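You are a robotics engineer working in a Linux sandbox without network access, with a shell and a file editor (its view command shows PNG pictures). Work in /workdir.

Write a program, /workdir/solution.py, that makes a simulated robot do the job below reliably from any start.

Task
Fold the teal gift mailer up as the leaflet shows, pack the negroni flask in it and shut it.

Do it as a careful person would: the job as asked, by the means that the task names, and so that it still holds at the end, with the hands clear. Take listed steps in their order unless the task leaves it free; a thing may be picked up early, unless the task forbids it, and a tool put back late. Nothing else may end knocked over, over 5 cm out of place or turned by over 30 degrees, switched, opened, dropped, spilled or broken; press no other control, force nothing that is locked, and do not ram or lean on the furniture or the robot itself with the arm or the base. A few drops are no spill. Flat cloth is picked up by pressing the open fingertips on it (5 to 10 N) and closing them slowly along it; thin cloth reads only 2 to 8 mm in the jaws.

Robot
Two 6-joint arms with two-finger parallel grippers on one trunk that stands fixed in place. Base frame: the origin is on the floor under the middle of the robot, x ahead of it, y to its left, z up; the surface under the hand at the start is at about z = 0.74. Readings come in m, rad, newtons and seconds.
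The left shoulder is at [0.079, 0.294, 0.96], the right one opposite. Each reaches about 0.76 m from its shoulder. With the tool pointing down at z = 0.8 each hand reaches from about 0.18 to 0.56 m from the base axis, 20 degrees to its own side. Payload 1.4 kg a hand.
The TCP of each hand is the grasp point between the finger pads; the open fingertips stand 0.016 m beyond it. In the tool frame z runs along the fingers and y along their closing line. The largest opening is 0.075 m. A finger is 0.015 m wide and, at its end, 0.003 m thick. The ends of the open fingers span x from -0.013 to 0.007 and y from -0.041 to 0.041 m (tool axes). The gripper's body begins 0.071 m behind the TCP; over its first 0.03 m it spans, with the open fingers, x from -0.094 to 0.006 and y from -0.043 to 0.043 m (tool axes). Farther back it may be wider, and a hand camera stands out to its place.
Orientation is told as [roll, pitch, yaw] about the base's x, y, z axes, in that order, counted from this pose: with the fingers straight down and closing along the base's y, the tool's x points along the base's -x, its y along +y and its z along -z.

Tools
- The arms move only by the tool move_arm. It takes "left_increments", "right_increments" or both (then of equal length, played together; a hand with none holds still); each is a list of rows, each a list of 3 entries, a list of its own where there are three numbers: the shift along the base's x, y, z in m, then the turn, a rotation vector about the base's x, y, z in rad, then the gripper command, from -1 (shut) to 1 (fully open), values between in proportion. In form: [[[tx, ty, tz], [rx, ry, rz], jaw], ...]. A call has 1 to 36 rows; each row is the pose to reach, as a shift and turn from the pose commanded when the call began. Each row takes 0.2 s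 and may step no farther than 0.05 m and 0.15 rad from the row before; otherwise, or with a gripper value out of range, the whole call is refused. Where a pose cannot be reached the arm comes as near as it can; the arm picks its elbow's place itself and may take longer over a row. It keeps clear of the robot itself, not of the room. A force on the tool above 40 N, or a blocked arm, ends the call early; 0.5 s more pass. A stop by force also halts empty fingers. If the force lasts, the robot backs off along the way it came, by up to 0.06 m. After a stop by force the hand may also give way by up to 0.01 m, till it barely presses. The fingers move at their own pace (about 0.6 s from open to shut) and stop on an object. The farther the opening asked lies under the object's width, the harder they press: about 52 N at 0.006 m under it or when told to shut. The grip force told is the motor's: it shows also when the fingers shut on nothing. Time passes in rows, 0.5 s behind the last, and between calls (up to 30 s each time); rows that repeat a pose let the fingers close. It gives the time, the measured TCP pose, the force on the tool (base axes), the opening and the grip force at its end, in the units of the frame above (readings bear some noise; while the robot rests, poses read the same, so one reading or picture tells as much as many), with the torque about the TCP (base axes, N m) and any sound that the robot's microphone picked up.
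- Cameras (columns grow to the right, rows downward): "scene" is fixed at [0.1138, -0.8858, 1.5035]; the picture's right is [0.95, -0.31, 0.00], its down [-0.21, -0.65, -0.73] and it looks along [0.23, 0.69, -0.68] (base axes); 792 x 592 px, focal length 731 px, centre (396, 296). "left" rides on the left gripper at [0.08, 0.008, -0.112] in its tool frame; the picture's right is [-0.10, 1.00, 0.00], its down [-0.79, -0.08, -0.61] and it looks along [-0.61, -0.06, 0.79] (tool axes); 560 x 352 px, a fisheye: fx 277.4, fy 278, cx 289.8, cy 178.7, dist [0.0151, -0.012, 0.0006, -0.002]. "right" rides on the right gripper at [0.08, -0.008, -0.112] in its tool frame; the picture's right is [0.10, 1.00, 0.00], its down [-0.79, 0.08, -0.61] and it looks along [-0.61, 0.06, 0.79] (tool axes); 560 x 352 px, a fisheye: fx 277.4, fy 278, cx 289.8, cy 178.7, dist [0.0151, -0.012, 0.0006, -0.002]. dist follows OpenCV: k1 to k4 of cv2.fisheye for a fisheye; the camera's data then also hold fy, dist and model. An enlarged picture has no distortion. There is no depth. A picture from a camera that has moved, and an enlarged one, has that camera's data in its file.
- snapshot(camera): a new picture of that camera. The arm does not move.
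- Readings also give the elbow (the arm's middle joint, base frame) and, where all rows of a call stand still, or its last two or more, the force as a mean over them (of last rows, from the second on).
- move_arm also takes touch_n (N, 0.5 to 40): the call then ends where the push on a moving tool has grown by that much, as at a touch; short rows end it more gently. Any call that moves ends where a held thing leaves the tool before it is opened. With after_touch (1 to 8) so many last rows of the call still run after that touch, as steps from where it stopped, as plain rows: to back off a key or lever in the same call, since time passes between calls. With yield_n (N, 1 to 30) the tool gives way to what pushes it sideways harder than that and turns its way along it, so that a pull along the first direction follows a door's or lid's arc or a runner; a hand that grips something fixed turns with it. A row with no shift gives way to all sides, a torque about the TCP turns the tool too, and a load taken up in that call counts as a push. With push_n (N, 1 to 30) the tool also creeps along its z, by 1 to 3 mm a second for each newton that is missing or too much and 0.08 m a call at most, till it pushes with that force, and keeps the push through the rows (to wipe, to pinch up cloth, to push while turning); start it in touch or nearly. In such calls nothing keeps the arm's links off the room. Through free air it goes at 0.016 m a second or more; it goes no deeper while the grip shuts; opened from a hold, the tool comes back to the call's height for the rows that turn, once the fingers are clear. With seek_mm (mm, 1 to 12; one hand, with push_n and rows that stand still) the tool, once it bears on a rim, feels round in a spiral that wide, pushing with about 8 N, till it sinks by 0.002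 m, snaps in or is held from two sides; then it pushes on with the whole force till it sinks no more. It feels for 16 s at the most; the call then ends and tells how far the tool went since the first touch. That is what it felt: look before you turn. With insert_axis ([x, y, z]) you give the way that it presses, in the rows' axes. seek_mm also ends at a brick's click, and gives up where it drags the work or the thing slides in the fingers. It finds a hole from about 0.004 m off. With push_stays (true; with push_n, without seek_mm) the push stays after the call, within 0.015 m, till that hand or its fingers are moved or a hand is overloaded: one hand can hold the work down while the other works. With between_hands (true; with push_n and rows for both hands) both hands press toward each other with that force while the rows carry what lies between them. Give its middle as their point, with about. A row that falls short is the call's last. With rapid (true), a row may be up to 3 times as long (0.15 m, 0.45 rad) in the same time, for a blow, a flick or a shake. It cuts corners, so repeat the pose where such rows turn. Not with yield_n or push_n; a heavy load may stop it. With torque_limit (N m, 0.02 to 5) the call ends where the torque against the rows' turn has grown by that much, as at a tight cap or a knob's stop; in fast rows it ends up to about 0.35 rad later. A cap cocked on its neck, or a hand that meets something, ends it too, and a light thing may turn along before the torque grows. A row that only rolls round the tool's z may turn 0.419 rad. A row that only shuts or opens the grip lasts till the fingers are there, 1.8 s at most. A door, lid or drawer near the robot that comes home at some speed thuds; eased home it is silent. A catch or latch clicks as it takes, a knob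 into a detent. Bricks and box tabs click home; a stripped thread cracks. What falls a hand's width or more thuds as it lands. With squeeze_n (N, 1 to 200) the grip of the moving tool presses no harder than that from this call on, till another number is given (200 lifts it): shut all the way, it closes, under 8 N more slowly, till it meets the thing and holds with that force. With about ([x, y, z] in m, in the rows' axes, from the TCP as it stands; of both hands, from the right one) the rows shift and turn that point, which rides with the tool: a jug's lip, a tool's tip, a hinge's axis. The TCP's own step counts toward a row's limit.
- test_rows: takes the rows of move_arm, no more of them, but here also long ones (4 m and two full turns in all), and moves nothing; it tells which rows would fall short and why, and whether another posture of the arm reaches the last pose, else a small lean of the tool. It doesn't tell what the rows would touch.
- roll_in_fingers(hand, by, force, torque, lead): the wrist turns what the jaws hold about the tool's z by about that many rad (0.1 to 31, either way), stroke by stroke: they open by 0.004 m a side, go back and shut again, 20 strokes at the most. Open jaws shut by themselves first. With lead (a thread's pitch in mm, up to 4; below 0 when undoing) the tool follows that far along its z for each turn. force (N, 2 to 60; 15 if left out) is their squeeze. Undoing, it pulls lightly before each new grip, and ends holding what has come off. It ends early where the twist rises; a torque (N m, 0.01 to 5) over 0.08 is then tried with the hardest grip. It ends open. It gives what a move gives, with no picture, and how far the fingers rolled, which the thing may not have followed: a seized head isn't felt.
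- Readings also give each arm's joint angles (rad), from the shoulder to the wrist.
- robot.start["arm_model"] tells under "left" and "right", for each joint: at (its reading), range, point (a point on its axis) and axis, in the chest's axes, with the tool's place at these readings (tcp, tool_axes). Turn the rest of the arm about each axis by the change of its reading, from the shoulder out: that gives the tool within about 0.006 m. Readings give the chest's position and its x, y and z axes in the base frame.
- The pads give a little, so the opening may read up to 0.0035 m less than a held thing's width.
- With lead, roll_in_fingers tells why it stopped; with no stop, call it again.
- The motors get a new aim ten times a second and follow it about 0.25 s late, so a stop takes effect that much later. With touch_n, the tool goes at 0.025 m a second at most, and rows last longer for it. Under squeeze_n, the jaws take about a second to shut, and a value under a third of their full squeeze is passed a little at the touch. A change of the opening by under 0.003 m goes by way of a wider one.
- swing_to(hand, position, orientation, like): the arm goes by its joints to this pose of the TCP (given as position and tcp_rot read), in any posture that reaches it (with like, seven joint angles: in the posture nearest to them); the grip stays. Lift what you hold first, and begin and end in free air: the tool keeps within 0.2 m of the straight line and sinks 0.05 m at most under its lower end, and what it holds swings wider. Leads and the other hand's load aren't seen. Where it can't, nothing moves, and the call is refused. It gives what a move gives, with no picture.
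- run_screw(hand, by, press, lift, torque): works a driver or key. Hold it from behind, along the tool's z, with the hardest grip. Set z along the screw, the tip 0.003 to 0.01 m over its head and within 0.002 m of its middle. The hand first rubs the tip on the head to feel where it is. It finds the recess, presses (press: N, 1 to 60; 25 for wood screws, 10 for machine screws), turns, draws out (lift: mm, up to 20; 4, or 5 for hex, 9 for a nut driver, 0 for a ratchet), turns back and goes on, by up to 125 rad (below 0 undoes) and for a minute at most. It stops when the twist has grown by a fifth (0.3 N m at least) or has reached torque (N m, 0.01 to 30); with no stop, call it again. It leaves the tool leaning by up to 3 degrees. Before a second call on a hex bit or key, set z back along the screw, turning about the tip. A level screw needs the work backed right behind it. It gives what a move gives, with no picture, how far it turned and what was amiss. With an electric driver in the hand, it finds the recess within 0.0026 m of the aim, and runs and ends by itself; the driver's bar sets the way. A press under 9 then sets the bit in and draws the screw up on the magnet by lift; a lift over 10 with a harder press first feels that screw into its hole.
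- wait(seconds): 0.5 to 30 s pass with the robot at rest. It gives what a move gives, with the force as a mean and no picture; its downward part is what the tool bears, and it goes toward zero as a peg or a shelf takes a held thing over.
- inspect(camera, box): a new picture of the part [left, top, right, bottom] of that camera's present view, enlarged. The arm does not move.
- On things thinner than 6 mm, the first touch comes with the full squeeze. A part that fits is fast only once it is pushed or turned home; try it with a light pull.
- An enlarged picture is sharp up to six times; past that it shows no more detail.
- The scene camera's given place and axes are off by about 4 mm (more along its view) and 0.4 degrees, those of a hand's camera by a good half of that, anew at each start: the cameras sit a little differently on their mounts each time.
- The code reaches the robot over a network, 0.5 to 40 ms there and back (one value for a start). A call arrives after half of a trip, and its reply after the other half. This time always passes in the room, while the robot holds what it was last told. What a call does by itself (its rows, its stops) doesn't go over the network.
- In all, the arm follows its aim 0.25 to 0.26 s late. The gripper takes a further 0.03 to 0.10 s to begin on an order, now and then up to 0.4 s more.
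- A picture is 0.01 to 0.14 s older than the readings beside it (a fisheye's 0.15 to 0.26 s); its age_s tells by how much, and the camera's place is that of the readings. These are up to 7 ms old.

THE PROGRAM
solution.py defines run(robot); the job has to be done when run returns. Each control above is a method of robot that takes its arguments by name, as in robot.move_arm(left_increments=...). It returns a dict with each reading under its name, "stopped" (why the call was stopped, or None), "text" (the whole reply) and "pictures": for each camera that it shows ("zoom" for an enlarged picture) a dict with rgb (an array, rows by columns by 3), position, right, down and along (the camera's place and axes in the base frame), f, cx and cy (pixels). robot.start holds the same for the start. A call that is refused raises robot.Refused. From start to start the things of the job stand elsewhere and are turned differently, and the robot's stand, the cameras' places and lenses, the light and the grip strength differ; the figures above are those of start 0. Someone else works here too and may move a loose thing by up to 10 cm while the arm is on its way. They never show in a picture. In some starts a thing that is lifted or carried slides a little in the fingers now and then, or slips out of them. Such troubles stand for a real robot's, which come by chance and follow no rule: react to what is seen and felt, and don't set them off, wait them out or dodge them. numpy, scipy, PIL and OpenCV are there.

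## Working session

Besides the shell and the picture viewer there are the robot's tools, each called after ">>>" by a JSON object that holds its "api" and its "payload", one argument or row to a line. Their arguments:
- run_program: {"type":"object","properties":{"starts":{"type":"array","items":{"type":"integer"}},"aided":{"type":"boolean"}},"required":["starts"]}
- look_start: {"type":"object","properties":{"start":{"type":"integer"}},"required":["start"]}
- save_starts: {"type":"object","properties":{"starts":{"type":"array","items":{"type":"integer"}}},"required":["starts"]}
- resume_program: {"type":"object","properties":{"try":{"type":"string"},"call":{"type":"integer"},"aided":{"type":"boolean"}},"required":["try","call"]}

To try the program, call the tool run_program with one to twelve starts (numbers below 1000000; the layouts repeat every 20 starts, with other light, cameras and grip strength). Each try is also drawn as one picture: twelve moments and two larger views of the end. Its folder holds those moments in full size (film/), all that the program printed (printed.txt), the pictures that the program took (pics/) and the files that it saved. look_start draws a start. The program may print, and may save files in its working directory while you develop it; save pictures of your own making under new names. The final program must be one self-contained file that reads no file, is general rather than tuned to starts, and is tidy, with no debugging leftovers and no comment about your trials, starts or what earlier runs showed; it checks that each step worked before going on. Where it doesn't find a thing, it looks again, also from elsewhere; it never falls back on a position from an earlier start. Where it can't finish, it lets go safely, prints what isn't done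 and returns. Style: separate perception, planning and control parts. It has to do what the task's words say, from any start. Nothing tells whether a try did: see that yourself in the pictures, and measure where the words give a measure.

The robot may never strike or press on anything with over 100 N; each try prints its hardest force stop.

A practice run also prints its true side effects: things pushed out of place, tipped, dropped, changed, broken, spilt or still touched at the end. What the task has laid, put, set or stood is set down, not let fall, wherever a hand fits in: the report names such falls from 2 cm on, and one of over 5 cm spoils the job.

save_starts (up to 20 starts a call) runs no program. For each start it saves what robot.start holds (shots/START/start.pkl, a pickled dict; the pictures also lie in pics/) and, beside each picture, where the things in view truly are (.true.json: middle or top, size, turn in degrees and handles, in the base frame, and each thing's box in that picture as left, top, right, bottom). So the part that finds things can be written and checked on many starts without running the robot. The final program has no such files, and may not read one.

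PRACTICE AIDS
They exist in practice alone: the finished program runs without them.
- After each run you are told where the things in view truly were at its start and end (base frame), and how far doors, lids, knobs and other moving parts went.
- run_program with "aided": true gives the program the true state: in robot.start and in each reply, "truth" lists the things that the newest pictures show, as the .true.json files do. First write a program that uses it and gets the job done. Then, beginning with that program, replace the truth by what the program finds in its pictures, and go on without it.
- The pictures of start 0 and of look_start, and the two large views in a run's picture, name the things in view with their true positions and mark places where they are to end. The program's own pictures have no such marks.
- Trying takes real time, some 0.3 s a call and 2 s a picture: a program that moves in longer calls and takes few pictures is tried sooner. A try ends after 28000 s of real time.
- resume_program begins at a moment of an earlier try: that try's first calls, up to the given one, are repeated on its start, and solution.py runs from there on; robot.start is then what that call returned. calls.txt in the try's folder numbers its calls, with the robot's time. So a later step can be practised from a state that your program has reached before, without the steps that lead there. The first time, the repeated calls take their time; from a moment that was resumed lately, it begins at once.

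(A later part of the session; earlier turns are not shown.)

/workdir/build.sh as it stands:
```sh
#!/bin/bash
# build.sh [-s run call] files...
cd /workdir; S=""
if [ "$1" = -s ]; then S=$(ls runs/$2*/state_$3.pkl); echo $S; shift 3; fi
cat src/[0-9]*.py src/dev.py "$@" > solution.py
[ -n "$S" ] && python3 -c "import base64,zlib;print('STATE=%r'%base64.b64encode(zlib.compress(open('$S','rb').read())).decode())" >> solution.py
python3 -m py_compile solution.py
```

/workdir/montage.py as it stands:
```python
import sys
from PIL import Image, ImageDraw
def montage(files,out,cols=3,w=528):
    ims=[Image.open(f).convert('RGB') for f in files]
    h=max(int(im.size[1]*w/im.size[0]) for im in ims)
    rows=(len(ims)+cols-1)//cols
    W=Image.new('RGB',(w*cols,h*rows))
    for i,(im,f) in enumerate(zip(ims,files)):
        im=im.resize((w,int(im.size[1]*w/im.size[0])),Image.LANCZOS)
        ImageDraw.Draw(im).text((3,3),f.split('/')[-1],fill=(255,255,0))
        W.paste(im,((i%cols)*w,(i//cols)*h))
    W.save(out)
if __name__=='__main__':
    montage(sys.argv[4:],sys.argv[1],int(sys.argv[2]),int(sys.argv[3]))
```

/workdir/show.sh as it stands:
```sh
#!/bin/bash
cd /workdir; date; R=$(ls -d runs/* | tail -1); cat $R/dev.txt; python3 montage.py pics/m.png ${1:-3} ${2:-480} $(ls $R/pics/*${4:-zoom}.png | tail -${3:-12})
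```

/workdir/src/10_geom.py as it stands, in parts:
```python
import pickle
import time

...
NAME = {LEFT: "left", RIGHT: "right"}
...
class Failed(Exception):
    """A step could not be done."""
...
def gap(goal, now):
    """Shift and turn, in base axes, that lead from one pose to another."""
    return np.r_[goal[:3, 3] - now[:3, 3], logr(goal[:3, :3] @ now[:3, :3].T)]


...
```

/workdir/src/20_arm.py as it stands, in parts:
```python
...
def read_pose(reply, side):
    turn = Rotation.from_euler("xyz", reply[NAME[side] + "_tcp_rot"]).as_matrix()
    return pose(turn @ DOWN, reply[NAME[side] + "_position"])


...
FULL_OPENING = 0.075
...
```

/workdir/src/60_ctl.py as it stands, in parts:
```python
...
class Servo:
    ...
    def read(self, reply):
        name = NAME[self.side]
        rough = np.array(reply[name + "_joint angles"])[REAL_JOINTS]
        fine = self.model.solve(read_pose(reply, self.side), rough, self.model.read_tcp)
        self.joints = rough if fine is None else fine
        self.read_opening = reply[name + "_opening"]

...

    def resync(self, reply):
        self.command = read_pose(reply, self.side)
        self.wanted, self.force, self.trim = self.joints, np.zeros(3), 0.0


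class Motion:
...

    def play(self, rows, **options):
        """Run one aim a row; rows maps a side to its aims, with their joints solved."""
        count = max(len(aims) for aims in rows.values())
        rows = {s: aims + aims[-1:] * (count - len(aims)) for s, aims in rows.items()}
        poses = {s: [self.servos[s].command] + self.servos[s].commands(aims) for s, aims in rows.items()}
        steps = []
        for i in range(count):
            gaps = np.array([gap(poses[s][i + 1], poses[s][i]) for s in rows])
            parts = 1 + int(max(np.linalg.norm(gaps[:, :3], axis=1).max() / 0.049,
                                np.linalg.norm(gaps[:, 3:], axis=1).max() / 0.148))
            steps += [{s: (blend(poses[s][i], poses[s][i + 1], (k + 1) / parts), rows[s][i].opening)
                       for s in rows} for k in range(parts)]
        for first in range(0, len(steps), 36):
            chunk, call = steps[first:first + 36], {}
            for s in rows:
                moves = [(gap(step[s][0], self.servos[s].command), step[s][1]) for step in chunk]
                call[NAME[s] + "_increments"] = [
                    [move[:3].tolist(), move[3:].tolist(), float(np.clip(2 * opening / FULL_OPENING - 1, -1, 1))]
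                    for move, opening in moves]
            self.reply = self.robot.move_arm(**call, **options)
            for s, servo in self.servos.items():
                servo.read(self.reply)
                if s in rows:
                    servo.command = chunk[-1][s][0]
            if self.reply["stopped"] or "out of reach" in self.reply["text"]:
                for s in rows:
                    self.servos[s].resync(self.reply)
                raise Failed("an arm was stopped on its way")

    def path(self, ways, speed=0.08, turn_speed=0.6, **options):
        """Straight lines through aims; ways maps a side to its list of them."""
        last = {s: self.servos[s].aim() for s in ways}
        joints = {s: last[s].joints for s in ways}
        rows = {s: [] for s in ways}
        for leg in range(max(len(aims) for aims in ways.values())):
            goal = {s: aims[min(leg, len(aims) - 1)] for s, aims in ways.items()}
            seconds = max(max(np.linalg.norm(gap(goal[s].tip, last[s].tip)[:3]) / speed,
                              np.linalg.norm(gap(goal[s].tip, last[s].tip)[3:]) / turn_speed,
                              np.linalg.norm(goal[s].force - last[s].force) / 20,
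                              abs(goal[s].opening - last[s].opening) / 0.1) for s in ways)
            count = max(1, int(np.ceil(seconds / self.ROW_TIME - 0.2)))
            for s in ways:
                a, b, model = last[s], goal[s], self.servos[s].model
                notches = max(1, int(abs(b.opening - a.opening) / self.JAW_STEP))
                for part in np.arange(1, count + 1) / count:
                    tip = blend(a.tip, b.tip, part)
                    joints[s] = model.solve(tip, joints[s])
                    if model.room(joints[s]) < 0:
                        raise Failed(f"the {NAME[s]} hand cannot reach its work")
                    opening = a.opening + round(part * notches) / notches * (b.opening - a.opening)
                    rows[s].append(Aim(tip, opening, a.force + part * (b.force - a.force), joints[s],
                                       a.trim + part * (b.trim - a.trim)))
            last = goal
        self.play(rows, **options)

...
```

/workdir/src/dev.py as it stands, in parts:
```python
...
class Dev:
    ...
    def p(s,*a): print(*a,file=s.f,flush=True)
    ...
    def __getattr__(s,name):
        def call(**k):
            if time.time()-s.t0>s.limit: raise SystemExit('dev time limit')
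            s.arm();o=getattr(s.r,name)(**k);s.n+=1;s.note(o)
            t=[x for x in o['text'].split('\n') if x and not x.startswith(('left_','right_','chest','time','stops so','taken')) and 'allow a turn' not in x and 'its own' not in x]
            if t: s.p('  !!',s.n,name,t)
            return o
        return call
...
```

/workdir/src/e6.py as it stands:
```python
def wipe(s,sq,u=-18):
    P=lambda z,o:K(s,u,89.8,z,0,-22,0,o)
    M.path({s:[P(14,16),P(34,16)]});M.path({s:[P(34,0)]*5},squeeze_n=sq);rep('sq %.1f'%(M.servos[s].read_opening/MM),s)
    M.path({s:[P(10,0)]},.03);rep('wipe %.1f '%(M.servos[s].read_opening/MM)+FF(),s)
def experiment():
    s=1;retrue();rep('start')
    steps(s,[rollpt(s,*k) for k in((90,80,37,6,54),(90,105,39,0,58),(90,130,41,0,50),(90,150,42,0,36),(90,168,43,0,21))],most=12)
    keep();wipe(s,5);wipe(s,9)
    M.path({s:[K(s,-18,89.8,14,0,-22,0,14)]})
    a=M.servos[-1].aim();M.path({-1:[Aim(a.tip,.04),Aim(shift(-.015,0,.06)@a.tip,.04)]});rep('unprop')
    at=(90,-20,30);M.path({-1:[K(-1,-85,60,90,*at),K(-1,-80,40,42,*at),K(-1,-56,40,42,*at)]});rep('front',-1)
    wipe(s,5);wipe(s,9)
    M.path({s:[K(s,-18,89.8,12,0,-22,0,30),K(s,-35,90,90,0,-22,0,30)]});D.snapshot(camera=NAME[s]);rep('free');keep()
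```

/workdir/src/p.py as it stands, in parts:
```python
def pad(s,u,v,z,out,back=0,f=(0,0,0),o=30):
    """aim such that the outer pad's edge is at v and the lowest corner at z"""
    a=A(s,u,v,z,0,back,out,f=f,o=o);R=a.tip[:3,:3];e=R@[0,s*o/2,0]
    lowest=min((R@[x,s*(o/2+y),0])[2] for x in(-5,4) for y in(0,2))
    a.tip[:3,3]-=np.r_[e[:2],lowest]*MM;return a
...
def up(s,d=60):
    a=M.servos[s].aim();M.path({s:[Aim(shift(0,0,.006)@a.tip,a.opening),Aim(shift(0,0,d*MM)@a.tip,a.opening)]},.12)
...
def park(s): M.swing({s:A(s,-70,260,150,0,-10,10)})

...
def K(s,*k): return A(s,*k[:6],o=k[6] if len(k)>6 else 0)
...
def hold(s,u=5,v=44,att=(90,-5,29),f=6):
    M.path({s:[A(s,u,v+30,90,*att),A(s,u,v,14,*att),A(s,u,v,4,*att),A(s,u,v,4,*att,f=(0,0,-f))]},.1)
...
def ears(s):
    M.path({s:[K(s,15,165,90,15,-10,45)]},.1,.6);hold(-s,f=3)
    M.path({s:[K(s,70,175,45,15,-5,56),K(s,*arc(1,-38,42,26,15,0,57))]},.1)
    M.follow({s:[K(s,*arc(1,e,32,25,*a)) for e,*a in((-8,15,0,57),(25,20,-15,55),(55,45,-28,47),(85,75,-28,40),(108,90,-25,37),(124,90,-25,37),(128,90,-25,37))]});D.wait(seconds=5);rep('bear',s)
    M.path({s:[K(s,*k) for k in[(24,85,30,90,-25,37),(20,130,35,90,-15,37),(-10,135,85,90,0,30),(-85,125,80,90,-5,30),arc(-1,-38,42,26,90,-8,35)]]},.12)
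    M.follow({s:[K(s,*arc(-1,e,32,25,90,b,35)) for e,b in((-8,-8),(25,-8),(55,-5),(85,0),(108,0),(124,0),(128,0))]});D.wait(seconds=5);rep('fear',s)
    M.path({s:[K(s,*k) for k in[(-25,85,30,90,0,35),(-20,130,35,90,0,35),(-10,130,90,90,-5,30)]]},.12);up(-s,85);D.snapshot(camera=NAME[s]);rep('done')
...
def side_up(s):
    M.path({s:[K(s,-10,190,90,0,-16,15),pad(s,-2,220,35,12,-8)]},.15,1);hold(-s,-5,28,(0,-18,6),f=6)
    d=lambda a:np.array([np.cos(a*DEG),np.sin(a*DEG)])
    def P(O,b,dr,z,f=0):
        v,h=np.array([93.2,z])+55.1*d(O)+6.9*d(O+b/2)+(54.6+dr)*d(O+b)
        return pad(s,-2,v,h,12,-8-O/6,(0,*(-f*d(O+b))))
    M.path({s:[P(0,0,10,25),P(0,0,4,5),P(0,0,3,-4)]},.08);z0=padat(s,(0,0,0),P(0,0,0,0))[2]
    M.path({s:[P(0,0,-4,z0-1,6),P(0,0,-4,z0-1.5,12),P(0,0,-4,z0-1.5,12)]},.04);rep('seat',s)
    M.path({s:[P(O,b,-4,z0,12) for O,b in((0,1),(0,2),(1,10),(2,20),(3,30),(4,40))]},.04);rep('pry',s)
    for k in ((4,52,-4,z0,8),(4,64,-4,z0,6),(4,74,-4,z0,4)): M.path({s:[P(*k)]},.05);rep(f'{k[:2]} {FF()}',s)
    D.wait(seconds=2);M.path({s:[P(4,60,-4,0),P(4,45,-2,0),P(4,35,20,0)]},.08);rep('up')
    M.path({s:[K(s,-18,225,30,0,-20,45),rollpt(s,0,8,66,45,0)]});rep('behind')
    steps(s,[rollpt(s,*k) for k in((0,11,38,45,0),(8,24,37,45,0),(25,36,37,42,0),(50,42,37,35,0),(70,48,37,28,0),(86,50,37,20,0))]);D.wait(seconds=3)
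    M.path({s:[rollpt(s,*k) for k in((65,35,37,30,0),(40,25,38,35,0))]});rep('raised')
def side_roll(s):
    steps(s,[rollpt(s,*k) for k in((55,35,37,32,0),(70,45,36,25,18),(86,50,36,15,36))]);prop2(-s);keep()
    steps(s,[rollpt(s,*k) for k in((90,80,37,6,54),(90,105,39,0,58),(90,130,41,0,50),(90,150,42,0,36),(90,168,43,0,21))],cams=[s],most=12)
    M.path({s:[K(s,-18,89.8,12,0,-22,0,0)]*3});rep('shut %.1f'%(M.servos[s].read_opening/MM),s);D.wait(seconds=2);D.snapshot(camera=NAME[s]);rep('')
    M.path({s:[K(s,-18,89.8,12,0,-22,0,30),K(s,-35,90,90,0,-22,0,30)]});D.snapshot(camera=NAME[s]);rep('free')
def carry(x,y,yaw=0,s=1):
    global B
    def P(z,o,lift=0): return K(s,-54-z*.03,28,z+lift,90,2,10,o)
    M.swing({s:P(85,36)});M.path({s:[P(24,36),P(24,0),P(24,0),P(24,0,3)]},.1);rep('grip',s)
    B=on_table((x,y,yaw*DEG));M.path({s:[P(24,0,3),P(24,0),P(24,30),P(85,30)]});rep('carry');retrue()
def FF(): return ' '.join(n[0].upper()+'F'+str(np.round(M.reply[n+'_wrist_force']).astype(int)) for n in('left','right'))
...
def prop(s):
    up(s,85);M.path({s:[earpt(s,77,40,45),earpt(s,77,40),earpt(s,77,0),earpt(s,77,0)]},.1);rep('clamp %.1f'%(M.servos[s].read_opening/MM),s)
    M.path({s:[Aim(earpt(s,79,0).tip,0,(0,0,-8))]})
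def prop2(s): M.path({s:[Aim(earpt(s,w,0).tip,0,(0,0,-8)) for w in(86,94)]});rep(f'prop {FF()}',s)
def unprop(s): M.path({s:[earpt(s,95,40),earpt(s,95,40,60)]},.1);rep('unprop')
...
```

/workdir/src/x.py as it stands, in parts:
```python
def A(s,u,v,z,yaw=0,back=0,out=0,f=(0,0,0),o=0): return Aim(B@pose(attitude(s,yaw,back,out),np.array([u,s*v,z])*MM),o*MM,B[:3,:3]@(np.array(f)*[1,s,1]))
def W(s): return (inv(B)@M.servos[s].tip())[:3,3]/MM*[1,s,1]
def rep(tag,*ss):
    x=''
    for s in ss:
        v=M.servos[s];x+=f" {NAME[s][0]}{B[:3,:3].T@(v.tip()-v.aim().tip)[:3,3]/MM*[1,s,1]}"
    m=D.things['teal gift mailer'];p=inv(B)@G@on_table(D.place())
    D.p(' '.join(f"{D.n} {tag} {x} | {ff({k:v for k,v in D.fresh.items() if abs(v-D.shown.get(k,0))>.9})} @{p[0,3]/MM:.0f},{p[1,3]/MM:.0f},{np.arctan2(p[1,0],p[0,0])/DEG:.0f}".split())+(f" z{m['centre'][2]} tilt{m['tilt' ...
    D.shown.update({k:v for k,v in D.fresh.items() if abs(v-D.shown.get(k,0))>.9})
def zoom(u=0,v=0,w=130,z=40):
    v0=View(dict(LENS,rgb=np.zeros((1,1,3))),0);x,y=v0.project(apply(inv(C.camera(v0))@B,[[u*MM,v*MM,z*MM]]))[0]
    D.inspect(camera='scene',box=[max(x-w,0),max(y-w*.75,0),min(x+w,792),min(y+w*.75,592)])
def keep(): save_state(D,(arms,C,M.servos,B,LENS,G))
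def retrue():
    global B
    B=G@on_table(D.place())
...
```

>>> {"api": "resume_program", "payload": {
  "try": "052_start0",
  "call": 230,
  "aided": true
}}

```text
start 0: the program ran to its end; ended at 395 s after 7 calls; force stops 0; side effects: gift right back ear is still touched; gift left side is still touched; gift left inner is still touched; picture: runs/054_start0/film.png
truly, at the start (base frame, m): teal gift mailer middle [0.29, -0.026, 0.741], turned -94.0 degrees; negroni flask middle [0.45, 0.341, 0.753], turned 97.0 degrees; teal gift mailer inside top [0.294, -0.026, 0.743], turned -94.0 degrees; teal gift mailer left inner wall middle [0.303, 0.156, 0.741], turned to 0.0 degrees (shut 90.0, open 0.0); teal gift mailer left wall top middle [0.301, 0.126, 0.741], turned to 0.0 degrees (shut 90.0, open 0.0); teal gift mailer left outer wall middle [0.299, 0.095, 0.741], turned to -0.0 degrees (shut 90.0, open 0.0); teal gift mailer left back ear middle [0.378, 0.082, 0.741], turned to 0.0 degrees (shut 90.0, open 0.0); teal gift mailer right outer wall middle [0.282, -0.146, 0.741], turned to -0.0 degrees (shut 90.0, open 0.0); teal gift mailer right front ear middle [0.203, -0.133, 0.741], turned to -0.0 degrees (shut 90.0, open 0.0); teal gift mailer front wall middle [0.209, -0.02, 0.741], turned to 0.0 degrees (shut 90.0, open 0.0); teal gift mailer left front ear middle [0.218, 0.093, 0.741], turned to -0.0 degrees (shut 90.0, open 0.0); teal gift mailer right wall top middle [0.28, -0.177, 0.741], turned to 0.0 degrees (shut 90.0, open 0.0); teal gift mailer left lid wing middle [0.459, 0.065, 0.741], turned to 0.0 degrees (shut 90.0, open 0.0); teal gift mailer right back ear middle [0.363, -0.144, 0.741], turned to 0.0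 degrees (shut 90.0, open 0.0); teal gift mailer back wall middle [0.372, -0.031, 0.741], turned to -0.0 degrees (shut 90.0, open 0.0); teal gift mailer right inner wall middle [0.278, -0.207, 0.741], turned to 0.0 degrees (shut 90.0, open 0.0)
truly, at the end (base frame, m): teal gift mailer middle [0.377, 0.036, 0.741], turned -90.0 degrees; negroni flask middle [0.452, 0.347, 0.753], turned 94.0 degrees; teal gift mailer inside top [0.381, 0.036, 0.743], turned -90.0 degrees; teal gift mailer left front ear middle [0.342, 0.126, 0.771], turned to 89.5 degrees (shut 90.0, open 0.0); teal gift mailer left inner wall middle [0.377, 0.116, 0.774], turned to 99.5 degrees (shut 90.0, open 0.0); teal gift mailer left outer wall middle [0.377, 0.13, 0.769], turned to 89.1 degrees (shut 90.0, open 0.0); teal gift mailer right back ear middle [0.406, -0.052, 0.767], turned to 96.1 degrees (shut 90.0, open 0.0); teal gift mailer left wall top middle [0.377, 0.127, 0.798], turned to 64.0 degrees (shut 90.0, open 0.0); teal gift mailer right front ear middle [0.34, -0.058, 0.771], turned to 79.1 degrees (shut 90.0, open 0.0); teal gift mailer left back ear middle [0.407, 0.126, 0.767], turned to 89.5 degrees (shut 90.0, open 0.0); teal gift mailer right outer wall middle [0.376, -0.085, 0.742], turned to 0.8 degrees (shut 90.0, open 0.0); teal gift mailer right wall top middle [0.375, -0.116, 0.742], turned to 0.9 degrees (shut 90.0, open 0.0); teal gift mailer right lid wing middle [0.428, -0.066, 0.85], turned to 0.9 degrees (shut 90.0, open 0.0); teal gift mailer front wall middle [0.318, 0.037, 0.768], turned to 79.6 degrees (shut 90.0, open 0.0); teal gift mailer back wall middle [0.43, 0.036, 0.769], turned to 91.5 degrees (shut 90.0, open 0.0); teal gift mailer right inner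 wall middle [0.375, -0.146, 0.744], turned to 1.0 degrees (shut 90.0, open 0.0)
truly, parts that move: teal gift mailer left inner wall turns from 90 (shut) to 0 (open) degrees: 0 at the start, 0 to 99.6 on the way, 99.5 at the end; teal gift mailer left wall top turns from 90 (shut) to 0 (open) degrees: 0 at the start, 0 to 76.9 on the way, 64 at the end; teal gift mailer left outer wall turns from 90 (shut) to 0 (open) degrees: -0 at the start, -0 to 89.1 on the way, 89.1 at the end; teal gift mailer left back ear turns from 90 (shut) to 0 (open) degrees: 0 at the start, 0 to 89.5 on the way, 89.5 at the end; teal gift mailer right outer wall turns from 90 (shut) to 0 (open) degrees: -0 at the start, -0 to 2.2 on the way, 0.8 at the end; teal gift mailer right front ear turns from 90 (shut) to 0 (open) degrees: -0 at the start, -0 to 79.2 on the way, 79.1 at the end; teal gift mailer front wall turns from 90 (shut) to 0 (open) degrees: 0 at the start, 0 to 80.4 on the way, 79.6 at the end; teal gift mailer left front ear turns from 90 (shut) to 0 (open) degrees: -0 at the start, -0 to 89.5 on the way, 89.5 at the end
```

```bash
cd /workdir && ./show.sh 4 420 8 '[tm]'
```

```text
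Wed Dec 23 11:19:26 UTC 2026
231 start | Rbear=96 Linner=14 Rfear=79 Ltop=55 Router=1.0 Louter=70 Lfear=84 Lbear=88 back=91 Rinner=1.0 @-0,0,-0
232 [-15 75 71] t[-1 0 1] LF[0 1 2] RF[0 1 3] l[ 2.9 -4.6 2.2] | Ltop=67 Lfear=88 Louter=84 @-1,-0,1
233 [-15 75 55] t[-2 1 0] LF[-1 1 3] RF[0 0 5] l[ 2.6 -3.7 1.8] | Linner=24 Ltop=77 front=79 @-1,-0,1
234 [-16 81 34] t[-2 2 0] LF[-1 0 3] RF[0 0 5] l[ 2.1 2.1 -1.3] | Linner=62 Ltop=69 Lfear=89 Louter=87 @-1,-0,1
235 [-20 81 22] t[-3 1 2] LF[ 0 -1 4] RF[-1 1 4] l[-2.5 -0.1 -1.3] | Linner=79 Louter=88 Ltop=68 Lbear=89 @-0,1,-0
  !! 236 move_arm ['stopped in row 1 (left hand): the held thing left the tool; the commanded pose is now the measured one']
FAILED [('experiment', 'steps(s,[rollpt(s,*k) for k in((90,80,37,6,54),(90'), ('steps', 'M.follow({s:[k if isinstance(k,Aim) else K(s,*k)]}'), ('follow', 'self.path({s: [Aim(aim.tip, aim.opening, aim.force')] an arm was stopped on its way
```

```bash
cd /workdir && python3 - <<'E'
s=open('src/60_ctl.py').read()
i=s.index("        for first in range(0, len(steps), 36):");j=s.index("    def path(")
s=s[:i]+'''        while steps:
            chunk, call = steps[:36], {}
            for s in rows:
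                moves = [(gap(step[s][0], self.servos[s].command), step[s][1]) for step in chunk]
                call[NAME[s] + "_increments"] = [
                    [move[:3].tolist(), move[3:].tolist(), float(np.clip(2 * opening / FULL_OPENING - 1, -1, 1))]
                    for move, opening in moves]
            self.reply = self.robot.move_arm(**call, **options)
            for s, servo in self.servos.items():
                servo.read(self.reply)
                if s in rows:
                    servo.command = chunk[-1][s][0]
            done, text = len(chunk), self.reply["text"]
            if self.reply["stopped"] or "out of reach" in text:
                for s in rows:
                    self.servos[s].command = read_pose(self.reply, s)
                row = re.search(r"stopped in row (\\d+).*left the tool", text)
                if carrying or not row:
                    for s in rows:
                        self.servos[s].relax()
                    raise Failed("an arm was stopped on its way")
                done = int(row[1]) - 1
                slips += 1
                if slips > 6:
                    raise Failed("the fingers keep losing their work")
            steps = steps[done:]

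'''+s[j:]
s=s.replace("def play(self, rows, **options):","def play(self, rows, carrying=False, **options):").replace("        steps = []\n","        steps, slips = [], 0\n")
s=s.replace('''    def resync(self, reply):
        self.command = read_pose(reply, self.side)
''','''    def relax(self):
''')
open('src/60_ctl.py','w').write(s)
s=open('src/10_geom.py').read().replace("import time","import re\nimport time");open('src/10_geom.py','w').write(s)
s=open('src/dev.py').read().replace("            if t: s.p('  !!',s.n,name,t)","            if t: s.p('  !!',s.n,name,t)\n            if getattr(s,'verbose',0): s.p('    ',o.get('right_position'),o.get('right_wrist_force'),o.get('left_opening'),o.get('left_finger_force'),o['stopped'])");open('src/dev.py','w').write(s)
E
sed -i "s/s=1;retrue()/s=1;D.verbose=1;retrue()/; s/    keep();wipe/    keep();D.verbose=0;wipe/" src/e6.py
./build.sh -s 052 230 src/x.py src/p.py src/e6.py
```

```text
runs/052_start0/state_230.pkl
```

>>> {"api": "resume_program", "payload": {
  "try": "052_start0",
  "call": 230,
  "aided": true
}}

```text
start 0: the program ran to its end; ended at 423 s after 23 calls; force stops 0; side effects: gift left side is still touched; gift left inner is still touched; gift front is still touched; picture: runs/055_start0/film.png
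truly, at the start (base frame, m): teal gift mailer middle [0.29, -0.026, 0.741], turned -94.0 degrees; negroni flask middle [0.45, 0.341, 0.753], turned 97.0 degrees; teal gift mailer inside top [0.294, -0.026, 0.743], turned -94.0 degrees; teal gift mailer left inner wall middle [0.303, 0.156, 0.741], turned to 0.0 degrees (shut 90.0, open 0.0); teal gift mailer left wall top middle [0.301, 0.126, 0.741], turned to 0.0 degrees (shut 90.0, open 0.0); teal gift mailer left outer wall middle [0.299, 0.095, 0.741], turned to -0.0 degrees (shut 90.0, open 0.0); teal gift mailer left back ear middle [0.378, 0.082, 0.741], turned to 0.0 degrees (shut 90.0, open 0.0); teal gift mailer right outer wall middle [0.282, -0.146, 0.741], turned to -0.0 degrees (shut 90.0, open 0.0); teal gift mailer right front ear middle [0.203, -0.133, 0.741], turned to -0.0 degrees (shut 90.0, open 0.0); teal gift mailer front wall middle [0.209, -0.02, 0.741], turned to 0.0 degrees (shut 90.0, open 0.0); teal gift mailer left front ear middle [0.218, 0.093, 0.741], turned to -0.0 degrees (shut 90.0, open 0.0); teal gift mailer right wall top middle [0.28, -0.177, 0.741], turned to 0.0 degrees (shut 90.0, open 0.0); teal gift mailer left lid wing middle [0.459, 0.065, 0.741], turned to 0.0 degrees (shut 90.0, open 0.0); teal gift mailer right back ear middle [0.363, -0.144, 0.741], turned to 0.0 degrees (shut 90.0, open 0.0); teal gift mailer back wall middle [0.372, -0.031, 0.741], turned to -0.0 degrees (shut 90.0, open 0.0); teal gift mailer right inner wall middle [0.278, -0.207, 0.741], turned to 0.0 degrees (shut 90.0, open 0.0)
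truly, at the end (base frame, m): teal gift mailer middle [0.372, 0.051, 0.786], turned -89.0 degrees; negroni flask middle [0.452, 0.347, 0.753], turned 94.0 degrees; teal gift mailer inside top [0.377, 0.051, 0.786], turned -89.0 degrees; teal gift mailer left front ear middle [0.346, 0.133, 0.84], turned to 89.0 degrees (shut 90.0, open 0.0); teal gift mailer left inner wall middle [0.382, 0.119, 0.834], turned to 96.8 degrees (shut 90.0, open 0.0); teal gift mailer left outer wall middle [0.379, 0.139, 0.829], turned to 87.9 degrees (shut 90.0, open 0.0); teal gift mailer left wall top middle [0.388, 0.133, 0.856], turned to 53.1 degrees (shut 90.0, open 0.0); teal gift mailer right front ear middle [0.348, -0.049, 0.806], turned to 78.9 degrees (shut 90.0, open 0.0); teal gift mailer front wall middle [0.324, 0.043, 0.827], turned to 80.8 degrees (shut 90.0, open 0.0); teal gift mailer left back ear middle [0.413, 0.137, 0.82], turned to 89.0 degrees (shut 90.0, open 0.0); teal gift mailer right outer wall middle [0.374, -0.068, 0.765], turned to 2.3 degrees (shut 90.0, open 0.0); teal gift mailer right back ear middle [0.416, -0.045, 0.787], turned to 77.0 degrees (shut 90.0, open 0.0); teal gift mailer right wall top middle [0.374, -0.098, 0.761], turned to 1.1 degrees (shut 90.0, open 0.0); teal gift mailer back wall middle [0.436, 0.05, 0.795], turned to 80.8 degrees (shut 90.0, open 0.0); teal gift mailer left lid wing middle [0.471, 0.138, 0.885], turned to -1.4 degrees (shut 90.0, open 0.0); teal gift mailer right inner wall middle [0.375, -0.129, 0.758], turned to 1.0 degrees (shut 90.0, open 0.0)
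truly, parts that move: teal gift mailer left inner wall turns from 90 (shut) to 0 (open) degrees: 0 at the start, 0 to 118.6 on the way, 96.8 at the end; teal gift mailer left wall top turns from 90 (shut) to 0 (open) degrees: 0 at the start, 0 to 77.1 on the way, 53.1 at the end; teal gift mailer left outer wall turns from 90 (shut) to 0 (open) degrees: -0 at the start, -0 to 90.4 on the way, 87.9 at the end; teal gift mailer left back ear turns from 90 (shut) to 0 (open) degrees: 0 at the start, 0 to 89.9 on the way, 89 at the end; teal gift mailer right outer wall turns from 90 (shut) to 0 (open) degrees: -0 at the start, -0 to 2.4 on the way, 2.3 at the end; teal gift mailer right front ear turns from 90 (shut) to 0 (open) degrees: -0 at the start, -0 to 79.1 on the way, 78.9 at the end; teal gift mailer front wall turns from 90 (shut) to 0 (open) degrees: 0 at the start, 0 to 81.9 on the way, 80.8 at the end; teal gift mailer left front ear turns from 90 (shut) to 0 (open) degrees: -0 at the start, -0 to 89.9 on the way, 89 at the end
```

```bash
cd /workdir && ./show.sh 4 420 8 '[tm]'
```

```text
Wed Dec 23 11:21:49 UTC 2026
     None None None None None
231 start | Rbear=96 Linner=14 Rfear=79 Ltop=55 Router=1.0 Louter=70 Lfear=84 Lbear=88 back=91 Rinner=1.0 @-0,0,-0
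     [0.3772, -0.0326, 0.7923] [-0.2, 1.4, 3.4] 0.0535 0.2 None
232 [-15 75 71] t[-1 0 1] LF[-2 2 1] RF[0 1 3] l[ 2.9 -5. 2.4] | Ltop=66 Lfear=88 Louter=84 @-1,-0,1
     [0.3772, -0.0326, 0.7923] [-0.1, 0.4, 4.3] 0.0577 0.4 None
233 [-15 75 55] t[-1 1 0] LF[-2 1 3] RF[0 0 4] l[ 2.8 -3.8 2. ] | Linner=24 Ltop=77 front=78 @-1,-0,1
     [0.3772, -0.0326, 0.7923] [0.2, 0.5, 5.2] 0.0501 0.1 None
234 [-16 81 34] t[-2 2 0] LF[0 0 4] RF[0 0 5] l[ 1.9 1.9 -1. ] | Linner=60 Ltop=70 Louter=87 @-1,-0,1
     [0.3772, -0.0326, 0.7922] [-1.2, 1.2, 5.3] 0.0358 0.4 None
235 [-20 82 21] t[-3 1 1] LF[-1 0 3] RF[-1 1 5] l[-1.9 1. -2.5] | Lfear=89 Linner=84 Louter=88 Ltop=65 Lbear=89 @-0,1,-0
     [0.3771, -0.0329, 0.7919] [0.4, 0.5, 5.2] 0.021 1.6 None
236 [-20 86 15] t[-3 1 3] LF[-1 -1 4] RF[0 0 5] l[-1.8 0.9 -0.3] | Linner=102 Louter=89 Ltop=63 front=80 @-0,0,-0
== checkpoint 236
238 sq 9.0 l[-1.2 2.2 -0.1] | Lfear=90 Linner=119 Louter=90 Ltop=61 front=81 Lwing=-2.0 @2,3,-0 z0.745 tilt2
239 wipe 9.2 LF[-2 2 12] RF[0 0 4] l[ 0.3 -0.5 2.3] | Linner=114 Ltop=65 @2,-1,-1
241 sq 8.7 l[-1.4 1.5 -0.5] | Ltop=61 Linner=118 @3,1,-1 z0.743 tilt1
242 wipe 9.2 LF[-8 4 32] RF[1 1 2] l[-1.3 2.6 6. ] | Rbear=95 Linner=113 Ltop=66 front=82 @3,0,-1
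244 unprop | Linner=109 Ltop=64 Rbear=77 lid=-1.2 @3,0,-1
245 front r[-2.2 0.9 -1.2] | @6,0,-0
247 sq 9.0 l[1. 0.9 1.1] | Linner=114 Ltop=66 back=82 @2,0,-0 z0.758 tilt14
248 wipe 8.7 LF[-3 1 9] RF[-1 -2 1] l[ 3.2 -1.3 2.7] | @12,-2,-0 z0.742 tilt1
250 sq 8.7 l[-2. 1. -0.6] | @2,1,-1 z0.755 tilt12
251 wipe 8.7 LF[-2 0 8] RF[-1 -1 1] l[ 8. -0.9 3.7] | @18,-2,-0 z0.743 tilt1
253 free | Lfear=89 Linner=97 Louter=88 Ltop=53 front=81 Router=2.4 Rtop=1.1 back=81 @-5,14,1 z0.786 tilt19
== checkpoint 253
```

```bash
cd /workdir && cat > src/e6.py <<'E'
def experiment():
    rep('start');carry(.375,.10,-18);ears(-1);retrue();park(-1);carry(.37,.05);keep();side_up(1);keep();prop(-1);side_roll(1);unprop(-1);zoom();keep()
E
sed -i 's/K(s,-18,89.8,12,0,-22,0,30),K(s,-35,90,90,0,-22,0,30)/K(s,-18,89.8,12,0,-22,0,60),K(s,-35,90,90,0,-22,0,60)/; s/arc(-1,-38,42,26,90,-8,35)/arc(-1,-45,42,26,90,-12,35)/' src/p.py
./build.sh -s 053 172 src/x.py src/p.py src/e6.py
```

```text
runs/053_start0/state_172.pkl
```

>>> {"api": "resume_program", "payload": {
  "try": "053_start0",
  "call": 172,
  "aided": true
}}

```text
start 0: the program ran to its end; ended at 392 s after 74 calls; force stops 0; side effects: none; picture: runs/056_start0/film.png
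truly, at the start (base frame, m): teal gift mailer middle [0.29, -0.026, 0.741], turned -94.0 degrees; negroni flask middle [0.45, 0.341, 0.753], turned 97.0 degrees; teal gift mailer inside top [0.294, -0.026, 0.743], turned -94.0 degrees; teal gift mailer left inner wall middle [0.303, 0.156, 0.741], turned to 0.0 degrees (shut 90.0, open 0.0); teal gift mailer left wall top middle [0.301, 0.126, 0.741], turned to 0.0 degrees (shut 90.0, open 0.0); teal gift mailer left outer wall middle [0.299, 0.095, 0.741], turned to -0.0 degrees (shut 90.0, open 0.0); teal gift mailer left back ear middle [0.378, 0.082, 0.741], turned to 0.0 degrees (shut 90.0, open 0.0); teal gift mailer right outer wall middle [0.282, -0.146, 0.741], turned to -0.0 degrees (shut 90.0, open 0.0); teal gift mailer right front ear middle [0.203, -0.133, 0.741], turned to -0.0 degrees (shut 90.0, open 0.0); teal gift mailer front wall middle [0.209, -0.02, 0.741], turned to 0.0 degrees (shut 90.0, open 0.0); teal gift mailer left front ear middle [0.218, 0.093, 0.741], turned to -0.0 degrees (shut 90.0, open 0.0); teal gift mailer right wall top middle [0.28, -0.177, 0.741], turned to 0.0 degrees (shut 90.0, open 0.0); teal gift mailer left lid wing middle [0.459, 0.065, 0.741], turned to 0.0 degrees (shut 90.0, open 0.0); teal gift mailer right back ear middle [0.363, -0.144, 0.741], turned to 0.0 degrees (shut 90.0, open 0.0); teal gift mailer back wall middle [0.372, -0.031, 0.741], turned to -0.0 degrees (shut 90.0, open 0.0); teal gift mailer right inner wall middle [0.278, -0.207, 0.741], turned to 0.0 degrees (shut 90.0, open 0.0)
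truly, at the end (base frame, m): teal gift mailer middle [0.381, 0.046, 0.741], turned -92.0 degrees; negroni flask middle [0.451, 0.343, 0.753], turned 96.0 degrees; teal gift mailer inside top [0.385, 0.046, 0.743], turned -92.0 degrees; teal gift mailer left wall top middle [0.384, 0.136, 0.797], turned to 79.2 degrees (shut 90.0, open 0.0); teal gift mailer right lid wing middle [0.436, -0.058, 0.85], turned to 1.1 degrees (shut 90.0, open 0.0); teal gift mailer left front ear middle [0.352, 0.137, 0.769], turned to 89.4 degrees (shut 90.0, open 0.0); teal gift mailer right front ear middle [0.346, -0.045, 0.769], turned to 84.6 degrees (shut 90.0, open 0.0); teal gift mailer right back ear middle [0.41, -0.05, 0.769], turned to 79.1 degrees (shut 90.0, open 0.0); teal gift mailer left inner wall middle [0.384, 0.132, 0.771], turned to 99.9 degrees (shut 90.0, open 0.0); teal gift mailer left outer wall middle [0.384, 0.139, 0.769], turned to 89.6 degrees (shut 90.0, open 0.0); teal gift mailer left lid wing middle [0.443, 0.146, 0.85], turned to 1.1 degrees (shut 90.0, open 0.0); teal gift mailer lid middle [0.44, 0.044, 0.849], turned to 0.4 degrees (shut 90.0, open 0.0); teal gift mailer right outer wall middle [0.377, -0.075, 0.742], turned to 0.6 degrees (shut 90.0, open 0.0); teal gift mailer front wall middle [0.325, 0.048, 0.769], turned to 86.0 degrees (shut 90.0, open 0.0); teal gift mailer right wall top middle [0.376, -0.106, 0.742], turned to 0.4 degrees (shut 90.0, open 0.0); teal gift mailer back wall middle [0.436, 0.044, 0.769], turned to 87.3 degrees (shut 90.0, open 0.0)
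truly, parts that move: teal gift mailer left inner wall turns from 90 (shut) to 0 (open) degrees: 0 at the start, -0.1 to 101.4 on the way, 99.9 at the end; teal gift mailer left wall top turns from 90 (shut) to 0 (open) degrees: 0 at the start, 0 to 97.9 on the way, 79.2 at the end; teal gift mailer left outer wall turns from 90 (shut) to 0 (open) degrees: -0 at the start, -0.1 to 90.4 on the way, 89.6 at the end; teal gift mailer left back ear turns from 90 (shut) to 0 (open) degrees: 0 at the start, -0.8 to 133.1 on the way, 89.5 at the end; teal gift mailer right outer wall turns from 90 (shut) to 0 (open) degrees: -0 at the start, -0 to 1 on the way, 0.6 at the end; teal gift mailer right front ear turns from 90 (shut) to 0 (open) degrees: -0 at the start, -32.6 to 145.5 on the way, 84.6 at the end; teal gift mailer front wall turns from 90 (shut) to 0 (open) degrees: 0 at the start, 0 to 147.9 on the way, 86 at the end; teal gift mailer left front ear turns from 90 (shut) to 0 (open) degrees: -0 at the start, -33.6 to 143.8 on the way, 89.4 at the end
```

```bash
cd /workdir && ./show.sh 4 420 8 '[tm]'
```

```text
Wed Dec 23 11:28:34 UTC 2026
     None None None None None
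173 start | front=88 Lfear=83 Lbear=77 back=70 Lwing=1.3 Rfear=-15 Rwing=1.2 @0,0,-0
     [0.3095, -0.2125, 0.9121] [2.4, -0.9, 0.1] 0.0361 0.1 None
     [0.3094, -0.2125, 0.9121] [1.4, -0.4, -0.3] 0.0022 51.9 None
175 grip l[ 1.2 -0.1 0.4] | front=90 @-1,0,-1 z0.744 tilt2
     [0.3094, -0.2125, 0.9121] [1.8, 0.6, -0.5] 0.0302 0.0 None
176 carry | front=88 @-1,1,2
     [0.3339, -0.0671, 0.8561] [0.9, -1.7, 2.3] 0.0302 0.0 None
     [0.337, -0.0644, 0.8593] [0.7, -0.3, 2.1] 0.0 36.8 None
     [0.4143, -0.0508, 0.7862] [-1.1, 0.0, 0.9] 0.0 36.6 None
     [0.3929, -0.0456, 0.7886] [2.9, -1.1, -2.3] 0.0 36.3 None
     [0.37, -0.0335, 0.7938] [0.3, -0.8, -3.4] 0.0 36.7 None
     [0.3622, -0.01, 0.7992] [0.9, -0.2, -2.0] 0.0 36.2 None
     [0.3654, 0.0132, 0.8012] [-2.0, -3.1, 2.4] 0.0 36.2 None
     [0.3684, 0.0254, 0.7981] [-2.2, -3.3, 2.8] 0.0 36.1 None
     [0.3733, 0.0303, 0.7953] [-2.6, -3.3, 3.1] 0.0 36.1 None
     [0.3744, 0.0307, 0.795] [-0.4, -1.9, 2.2] 0.0 36.6 None
     [0.3736, 0.0312, 0.7941] [-1.1, -1.3, 2.0] 0.0 37.1 None
187 bear r[-0.9 1.6 -0.9] | Rbear=136 back=78 @0,0,-0
     [0.2428, 0.0128, 0.789] [0.2, 0.6, 2.3] 0.0 36.7 None
     [0.2766, 0.0156, 0.7979] [-2.7, -1.6, 1.5] 0.0 36.6 None
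     [0.2891, 0.0089, 0.7935] [-3.3, -1.3, 2.6] 0.0 36.7 None
     [0.309, 0.0092, 0.7922] [-3.7, -2.2, 1.9] 0.0 36.8 None
     [0.3157, 0.0158, 0.7904] [-8.1, -11.2, 13.5] 0.0 36.7 None
     [0.3206, 0.0245, 0.7892] [-7.3, -11.6, 9.1] 0.0 36.1 None
     [0.3274, 0.0476, 0.7952] [-2.2, -3.5, 1.1] 0.0 36.8 None
     [0.3292, 0.0573, 0.8005] [2.2, -0.4, 1.0] 0.0 36.3 None
     [0.3284, 0.058, 0.8007] [1.8, -0.4, 0.7] 0.0 37.3 None
196 fear r[ 4.7 -11.9 6. ] | Rfear=146 front=79 Rbear=79 back=74 @12,11,3
     [0.3282, -0.0097, 0.8592] [0.4, 0.2, -1.5] 0.0 37.0 None
     [0.3263, -0.0137, 0.8579] [-0.2, -0.2, -1.5] 0.0 36.7 None
     None None None None None
199 done | Rfear=85 front=76 @12,10,3
     [0.2592, -0.1181, 0.914] [2.3, 2.1, 0.3] 0.0 36.7 None
     [0.2582, -0.119, 0.914] [1.9, 2.1, -0.2] 0.0361 0.0 None
     [0.2581, -0.1192, 0.914] [1.8, 1.7, -0.1] 0.0022 51.6 None
202 grip l[0.8 0.6 0.7] | front=89 back=72 @-0,0,-0 z0.744 tilt2
     [0.258, -0.1193, 0.9139] [1.1, 0.2, -0.4] 0.0302 0.2 None
203 carry | front=88 @1,0,-1
== checkpoint 203
     [0.258, -0.1192, 0.9139] [0.9, 0.5, 0.2] 0.0302 0.0 None
     [0.3583, 0.0346, 0.7683] [-1.2, -1.4, 15.2] 0.0302 0.0 None
     [0.3584, 0.0346, 0.7683] [-1.2, -1.5, 14.9] 0.0302 0.1 None
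     [0.3585, 0.0345, 0.7683] [-1.4, -1.3, 16.3] 0.0311 4.4 None
207 seat l[-2.6 4.2 0.7] | @-0,0,-0
     [0.3585, 0.0343, 0.7683] [-1.2, -1.5, 15.7] 0.0308 1.8 None
208 pry l[-2.5 2.9 -3.4] | Linner=15 Ltop=20 Louter=3.2 @-0,0,-0
     [0.3585, 0.0344, 0.7683] [-1.2, -2.6, 18.5] 0.0305 1.5 None
209 (4, 52) LF[ 0 4 -1] RF[-1 -3 18] l[-2.7 3.4 -2.2] | Linner=13 Ltop=30 Louter=5.7 @-0,0,-0
     [0.3585, 0.0343, 0.7683] [-2.1, -1.3, 15.7] 0.0305 1.4 None
210 (4, 64) LF[0 3 0] RF[-2 -1 16] l[-2.5 3.9 -2.5] | Ltop=44 Louter=3.8 @-0,0,-0
     [0.3585, 0.0344, 0.7683] [-1.4, -1.6, 17.0] 0.0305 0.8 None
211 (4, 74) LF[1 2 0] RF[-1 -2 17] l[-2.2 3.3 -1.4] | Ltop=54 Louter=4.7 @-0,0,-0
     [0.3585, 0.0343, 0.7683] [-2.2, -1.6, 16.4] 0.0305 0.6 None
     [0.3586, 0.0344, 0.7683] [-1.0, -1.7, 15.7] 0.0302 0.0 None
213 up | Linner=0.6 Ltop=26 Louter=0.1 @-0,0,-0
     [0.3586, 0.0344, 0.7683] [-0.8, -0.5, 16.2] 0.0 37.3 None
214 behind | @-0,0,-0
     [0.3586, 0.0344, 0.7683] [-1.7, -1.9, 16.4] 0.0 37.1 None
215 [-17 194 6] t[1 0 0] LF[ 2 1 -2] RF[-2 -2 16] l[ 1.4 0.8 -0.3] | @-0,0,-0
     [0.3586, 0.0344, 0.7683] [-1.3, -2.4, 17.1] 0.0 37.1 None
216 [-14 189 27] t[1 0 0] LF[ 4 2 -2] RF[-1 -2 17] l[ 4.1 2.3 -1. ] | Linner=2.6 Ltop=32 Louter=5.1 @-0,0,-0
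     [0.3586, 0.0344, 0.7683] [-1.8, -2.7, 16.6] 0.0 37.5 None
217 [-18 170 60] t[-1 -1 1] LF[ 1 2 -2] RF[-2 -3 17] l[ 0.3 1. -0.1] | Linner=6.7 Ltop=45 Louter=16 @-0,0,-0
     [0.3586, 0.0344, 0.7683] [-2.6, -2.6, 15.1] 0.0 36.9 None
218 [-18 132 89] t[-1 -1 1] LF[ 0 2 -3] RF[-3 -3 15] l[-0.4 -0.2 1.7] | Linner=8.4 Ltop=50 Louter=39 @1,0,-0
     [0.3587, 0.0344, 0.7683] [-1.9, -1.0, 15.7] 0.0 37.1 None
219 [-19 94 96] t[-1 -1 -1] LF[ 0 1 -1] RF[-2 -1 16] l[-1.3 -2.8 1.5] | front=86 Lfear=86 Louter=63 Lbear=79 @1,0,-0
     [0.3587, 0.0344, 0.7683] [-1.4, -1.7, 15.8] 0.0 36.7 None
220 [-19 69 90] t[ 0 0 -1] LF[-4 2 2] RF[-1 -2 16] l[-1.1 -1.5 -0.6] | Linner=9.3 Ltop=53 Lfear=88 Louter=78 Lbear=85 @1,0,-0
     [0.3587, 0.0344, 0.7683] [-1.6, -1.9, 15.9] 0.0 37.0 None
     [0.3587, 0.0344, 0.7683] [-1.9, -2.2, 15.8] 0.0 37.2 None
222 raised | Linner=1.4 Ltop=28 Louter=41 Lfear=83 Lbear=77 @1,0,-0
== checkpoint 222
     [0.3608, 0.0379, 0.8538] [0.2, -0.3, -1.5] 0.0 37.2 None
     [0.3957, -0.027, 0.8018] [-0.5, 0.6, 1.6] 0.0 37.3 None
224 clamp 2.2 r[-0.8 -0.8 -1. ] | Rbear=89 @2,0,-0
     [0.393, -0.0272, 0.8002] [1.8, 1.9, 7.5] 0.0 36.9 None
     [0.3929, -0.0273, 0.8002] [1.4, 1.8, 7.1] 0.0 37.0 None
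226 [-17 130 92] t[-1 0 0] LF[ 0 0 -2] RF[1 2 7] l[1.4 0.3 2.1] | Ltop=30 Louter=56 back=75 @2,0,-1
     [0.393, -0.0273, 0.8002] [0.2, 1.5, 6.1] 0.0182 0.0 None
227 [-17 108 91] t[-1 -1 -1] LF[-1 1 -1] RF[0 2 6] l[0.6 0.2 1.1] | Linner=4.0 Ltop=39 Lfear=86 Louter=70 Lbear=82 @2,0,-0
     [0.393, -0.0273, 0.8001] [0.9, 1.0, 5.6] 0.0361 0.6 None
228 [-16 84 86] t[-1 -1 -1] LF[-2 1 1] RF[1 1 6] l[ 0.8 -4. 0.9] | Rbear=90 Linner=5.8 Ltop=44 Lfear=89 Louter=86 Lbear=88 @1,-1,-0
     [0.3784, -0.0254, 0.7921] [0.8, 1.6, 4.7] 0.0361 0.1 None
229 prop LF[-3 2 2] RF[1 2 5] r[-1.4 -0.7 -2.5] | Ltop=46 Louter=84 back=89 @1,-1,-0
== checkpoint 229
     [0.3784, -0.0254, 0.792] [2.1, 2.6, 2.3] 0.054 0.0 None
     None None None None None
231 [-17 76 69] t[-1 0 0] LF[-3 0 1] RF[2 3 2] l[ 0.4 -3.3 1.2] | Linner=10 Ltop=63 Lfear=90 Louter=90 Lbear=90 @1,-1,1
     [0.3784, -0.0254, 0.792] [1.3, 1.4, 2.8] 0.058 0.0 None
     None None None None None
233 [-18 79 54] t[-1 1 -1] LF[-2 1 2] RF[1 1 3] l[0.1 0.9 0.3] | Ltop=90 Lfear=89 Louter=86 front=85 @1,-1,1
     [0.3784, -0.0254, 0.792] [1.5, 1.7, 2.6] 0.0504 0.0 None
     None None None None None
235 [-18 80 33] t[-1 1 -1] LF[1 0 5] RF[2 2 3] l[ 0. 1.6 -1.8] | Ltop=97 Linner=31 Louter=88 @1,-1,-0
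     [0.3783, -0.0254, 0.792] [-0.1, 1.5, 3.2] 0.0386 0.4 None
     None None None None None
237 [-18 79 23] t[-1 0 0] LF[-1 2 3] RF[0 2 3] l[-0.1 -1.8 -0.7] | Lfear=90 Rbear=89 Linner=44 Louter=89 Ltop=98 front=86 @2,0,-0
     [0.3784, -0.027, 0.7918] [1.2, 0.6, 2.3] 0.0224 9.4 None
     None None None None None
239 [-18 84 19] t[-1 1 1] LF[-4 0 20] RF[1 1 2] l[ 0. -1.2 3. ] | Linner=62 @2,-2,-0
     [0.3799, -0.0269, 0.7929] [1.3, 0.1, 2.5] 0.0087 51.9 None
240 shut 8.7 l[ 3.1 -0.4 4.4] | Linner=101 Ltop=79 back=87 @4,-3,-1
     [0.3797, -0.027, 0.7927] [0.9, 0.2, 2.2] 0.0087 51.9 None
     None None None None None
242 | @4,-3,-1
     [0.3797, -0.027, 0.7928] [0.9, 0.4, 3.2] 0.0605 0.1 None
     None None None None None
244 free | Linner=100 @4,-3,-1
     [0.3631, -0.021, 0.8566] [0.6, -0.7, -2.3] 0.0605 0.1 None
245 unprop | Rbear=79 @4,-3,-1
     None None None None None
== checkpoint 246
```

```bash
cd /workdir && sed -i "/getattr(s,'verbose'/d" src/dev.py && grep -i -c "click\|sound" runs/056*/calls.txt; tail -8 runs/056*/calls.txt | cut -c1-200; python3 - <<'E'
s=open('src/p.py').read()
s=s.replace("def side_roll(s):","def side_roll(s,pr=1):").replace("]);prop2(-s);keep()","]);pr and prop2(-s);keep()")
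s=s.replace("hold(-s,-5,28,(0,-18,6),f=6)","hold(-s,-15,40,(0,-23,6),f=6)").replace("return pad(s,-2,v,h,12,-8-O/6,","return pad(s,-2,v,h,12,-8-b/7,")
s+='''def seat(s):
    at=(0,-22,5);M.path({s:[K(s,-18,88,80,*at),K(s,-18,88,60,*at),A(s,-18,88,57,*at,f=(0,0,-10))]});D.wait(seconds=2);rep(f'seat {W(s)} '+FF(),s);M.path({s:[K(s,-25,88,90,*at)]});D.snapshot(camera=NAME[s]);rep('')
'''
open('src/p.py','w').write(s)
E
cat > src/e6.py <<'E'
def experiment():
    retrue();rep('start');seat(1);D.p(M.reply['text'][-400:],list(M.reply));park(-1);carry(.365,.11,-5);keep();side_up(-1);keep();side_roll(-1,0);up(1,85);seat(-1);zoom();keep()
E
./build.sh -s 056 246 src/x.py src/p.py src/e6.py;  timeout 250 python3 dry.py | cut -c1-200
```

```text
0
239 383.3 s snapshot
240 385.0 s move_arm
241 387.5 s wait
242 387.5 s snapshot
243 390.1 s move_arm
244 390.1 s snapshot
245 391.6 s move_arm
246 391.6 s inspect
runs/056_start0/state_246.pkl
131]
right_position: [0.2634, -0.0721, 1.0155]
right_tcp_rot: [0.009, 0.0, 0.01]
right_wrist_force: [-0.2, -0.1, 0.3]
right_torque: [0.04, -0.02, 0.01]
right_opening: 0.075
right_finger_force: 0.1
right_joint angles: [0.742, 0.253, 0.0, 1.398, 1.484, 1.564, 0.731]
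right_elbow: [0.1229, -0.242, 1.216]
chest position: [0.0, 0.0, 0.9599]
chest axes: [[1.0, 0.0, 0.0], [0.0, 1.0, 0.0], [0.0, 0.0, 1.0]] ['stopped', 'text', 'time', 'left_position', 'left_tcp_rot', 'left_wrist_force', 'left_torque', 'left_opening', 'left_finger_force', 'le
dry done
```

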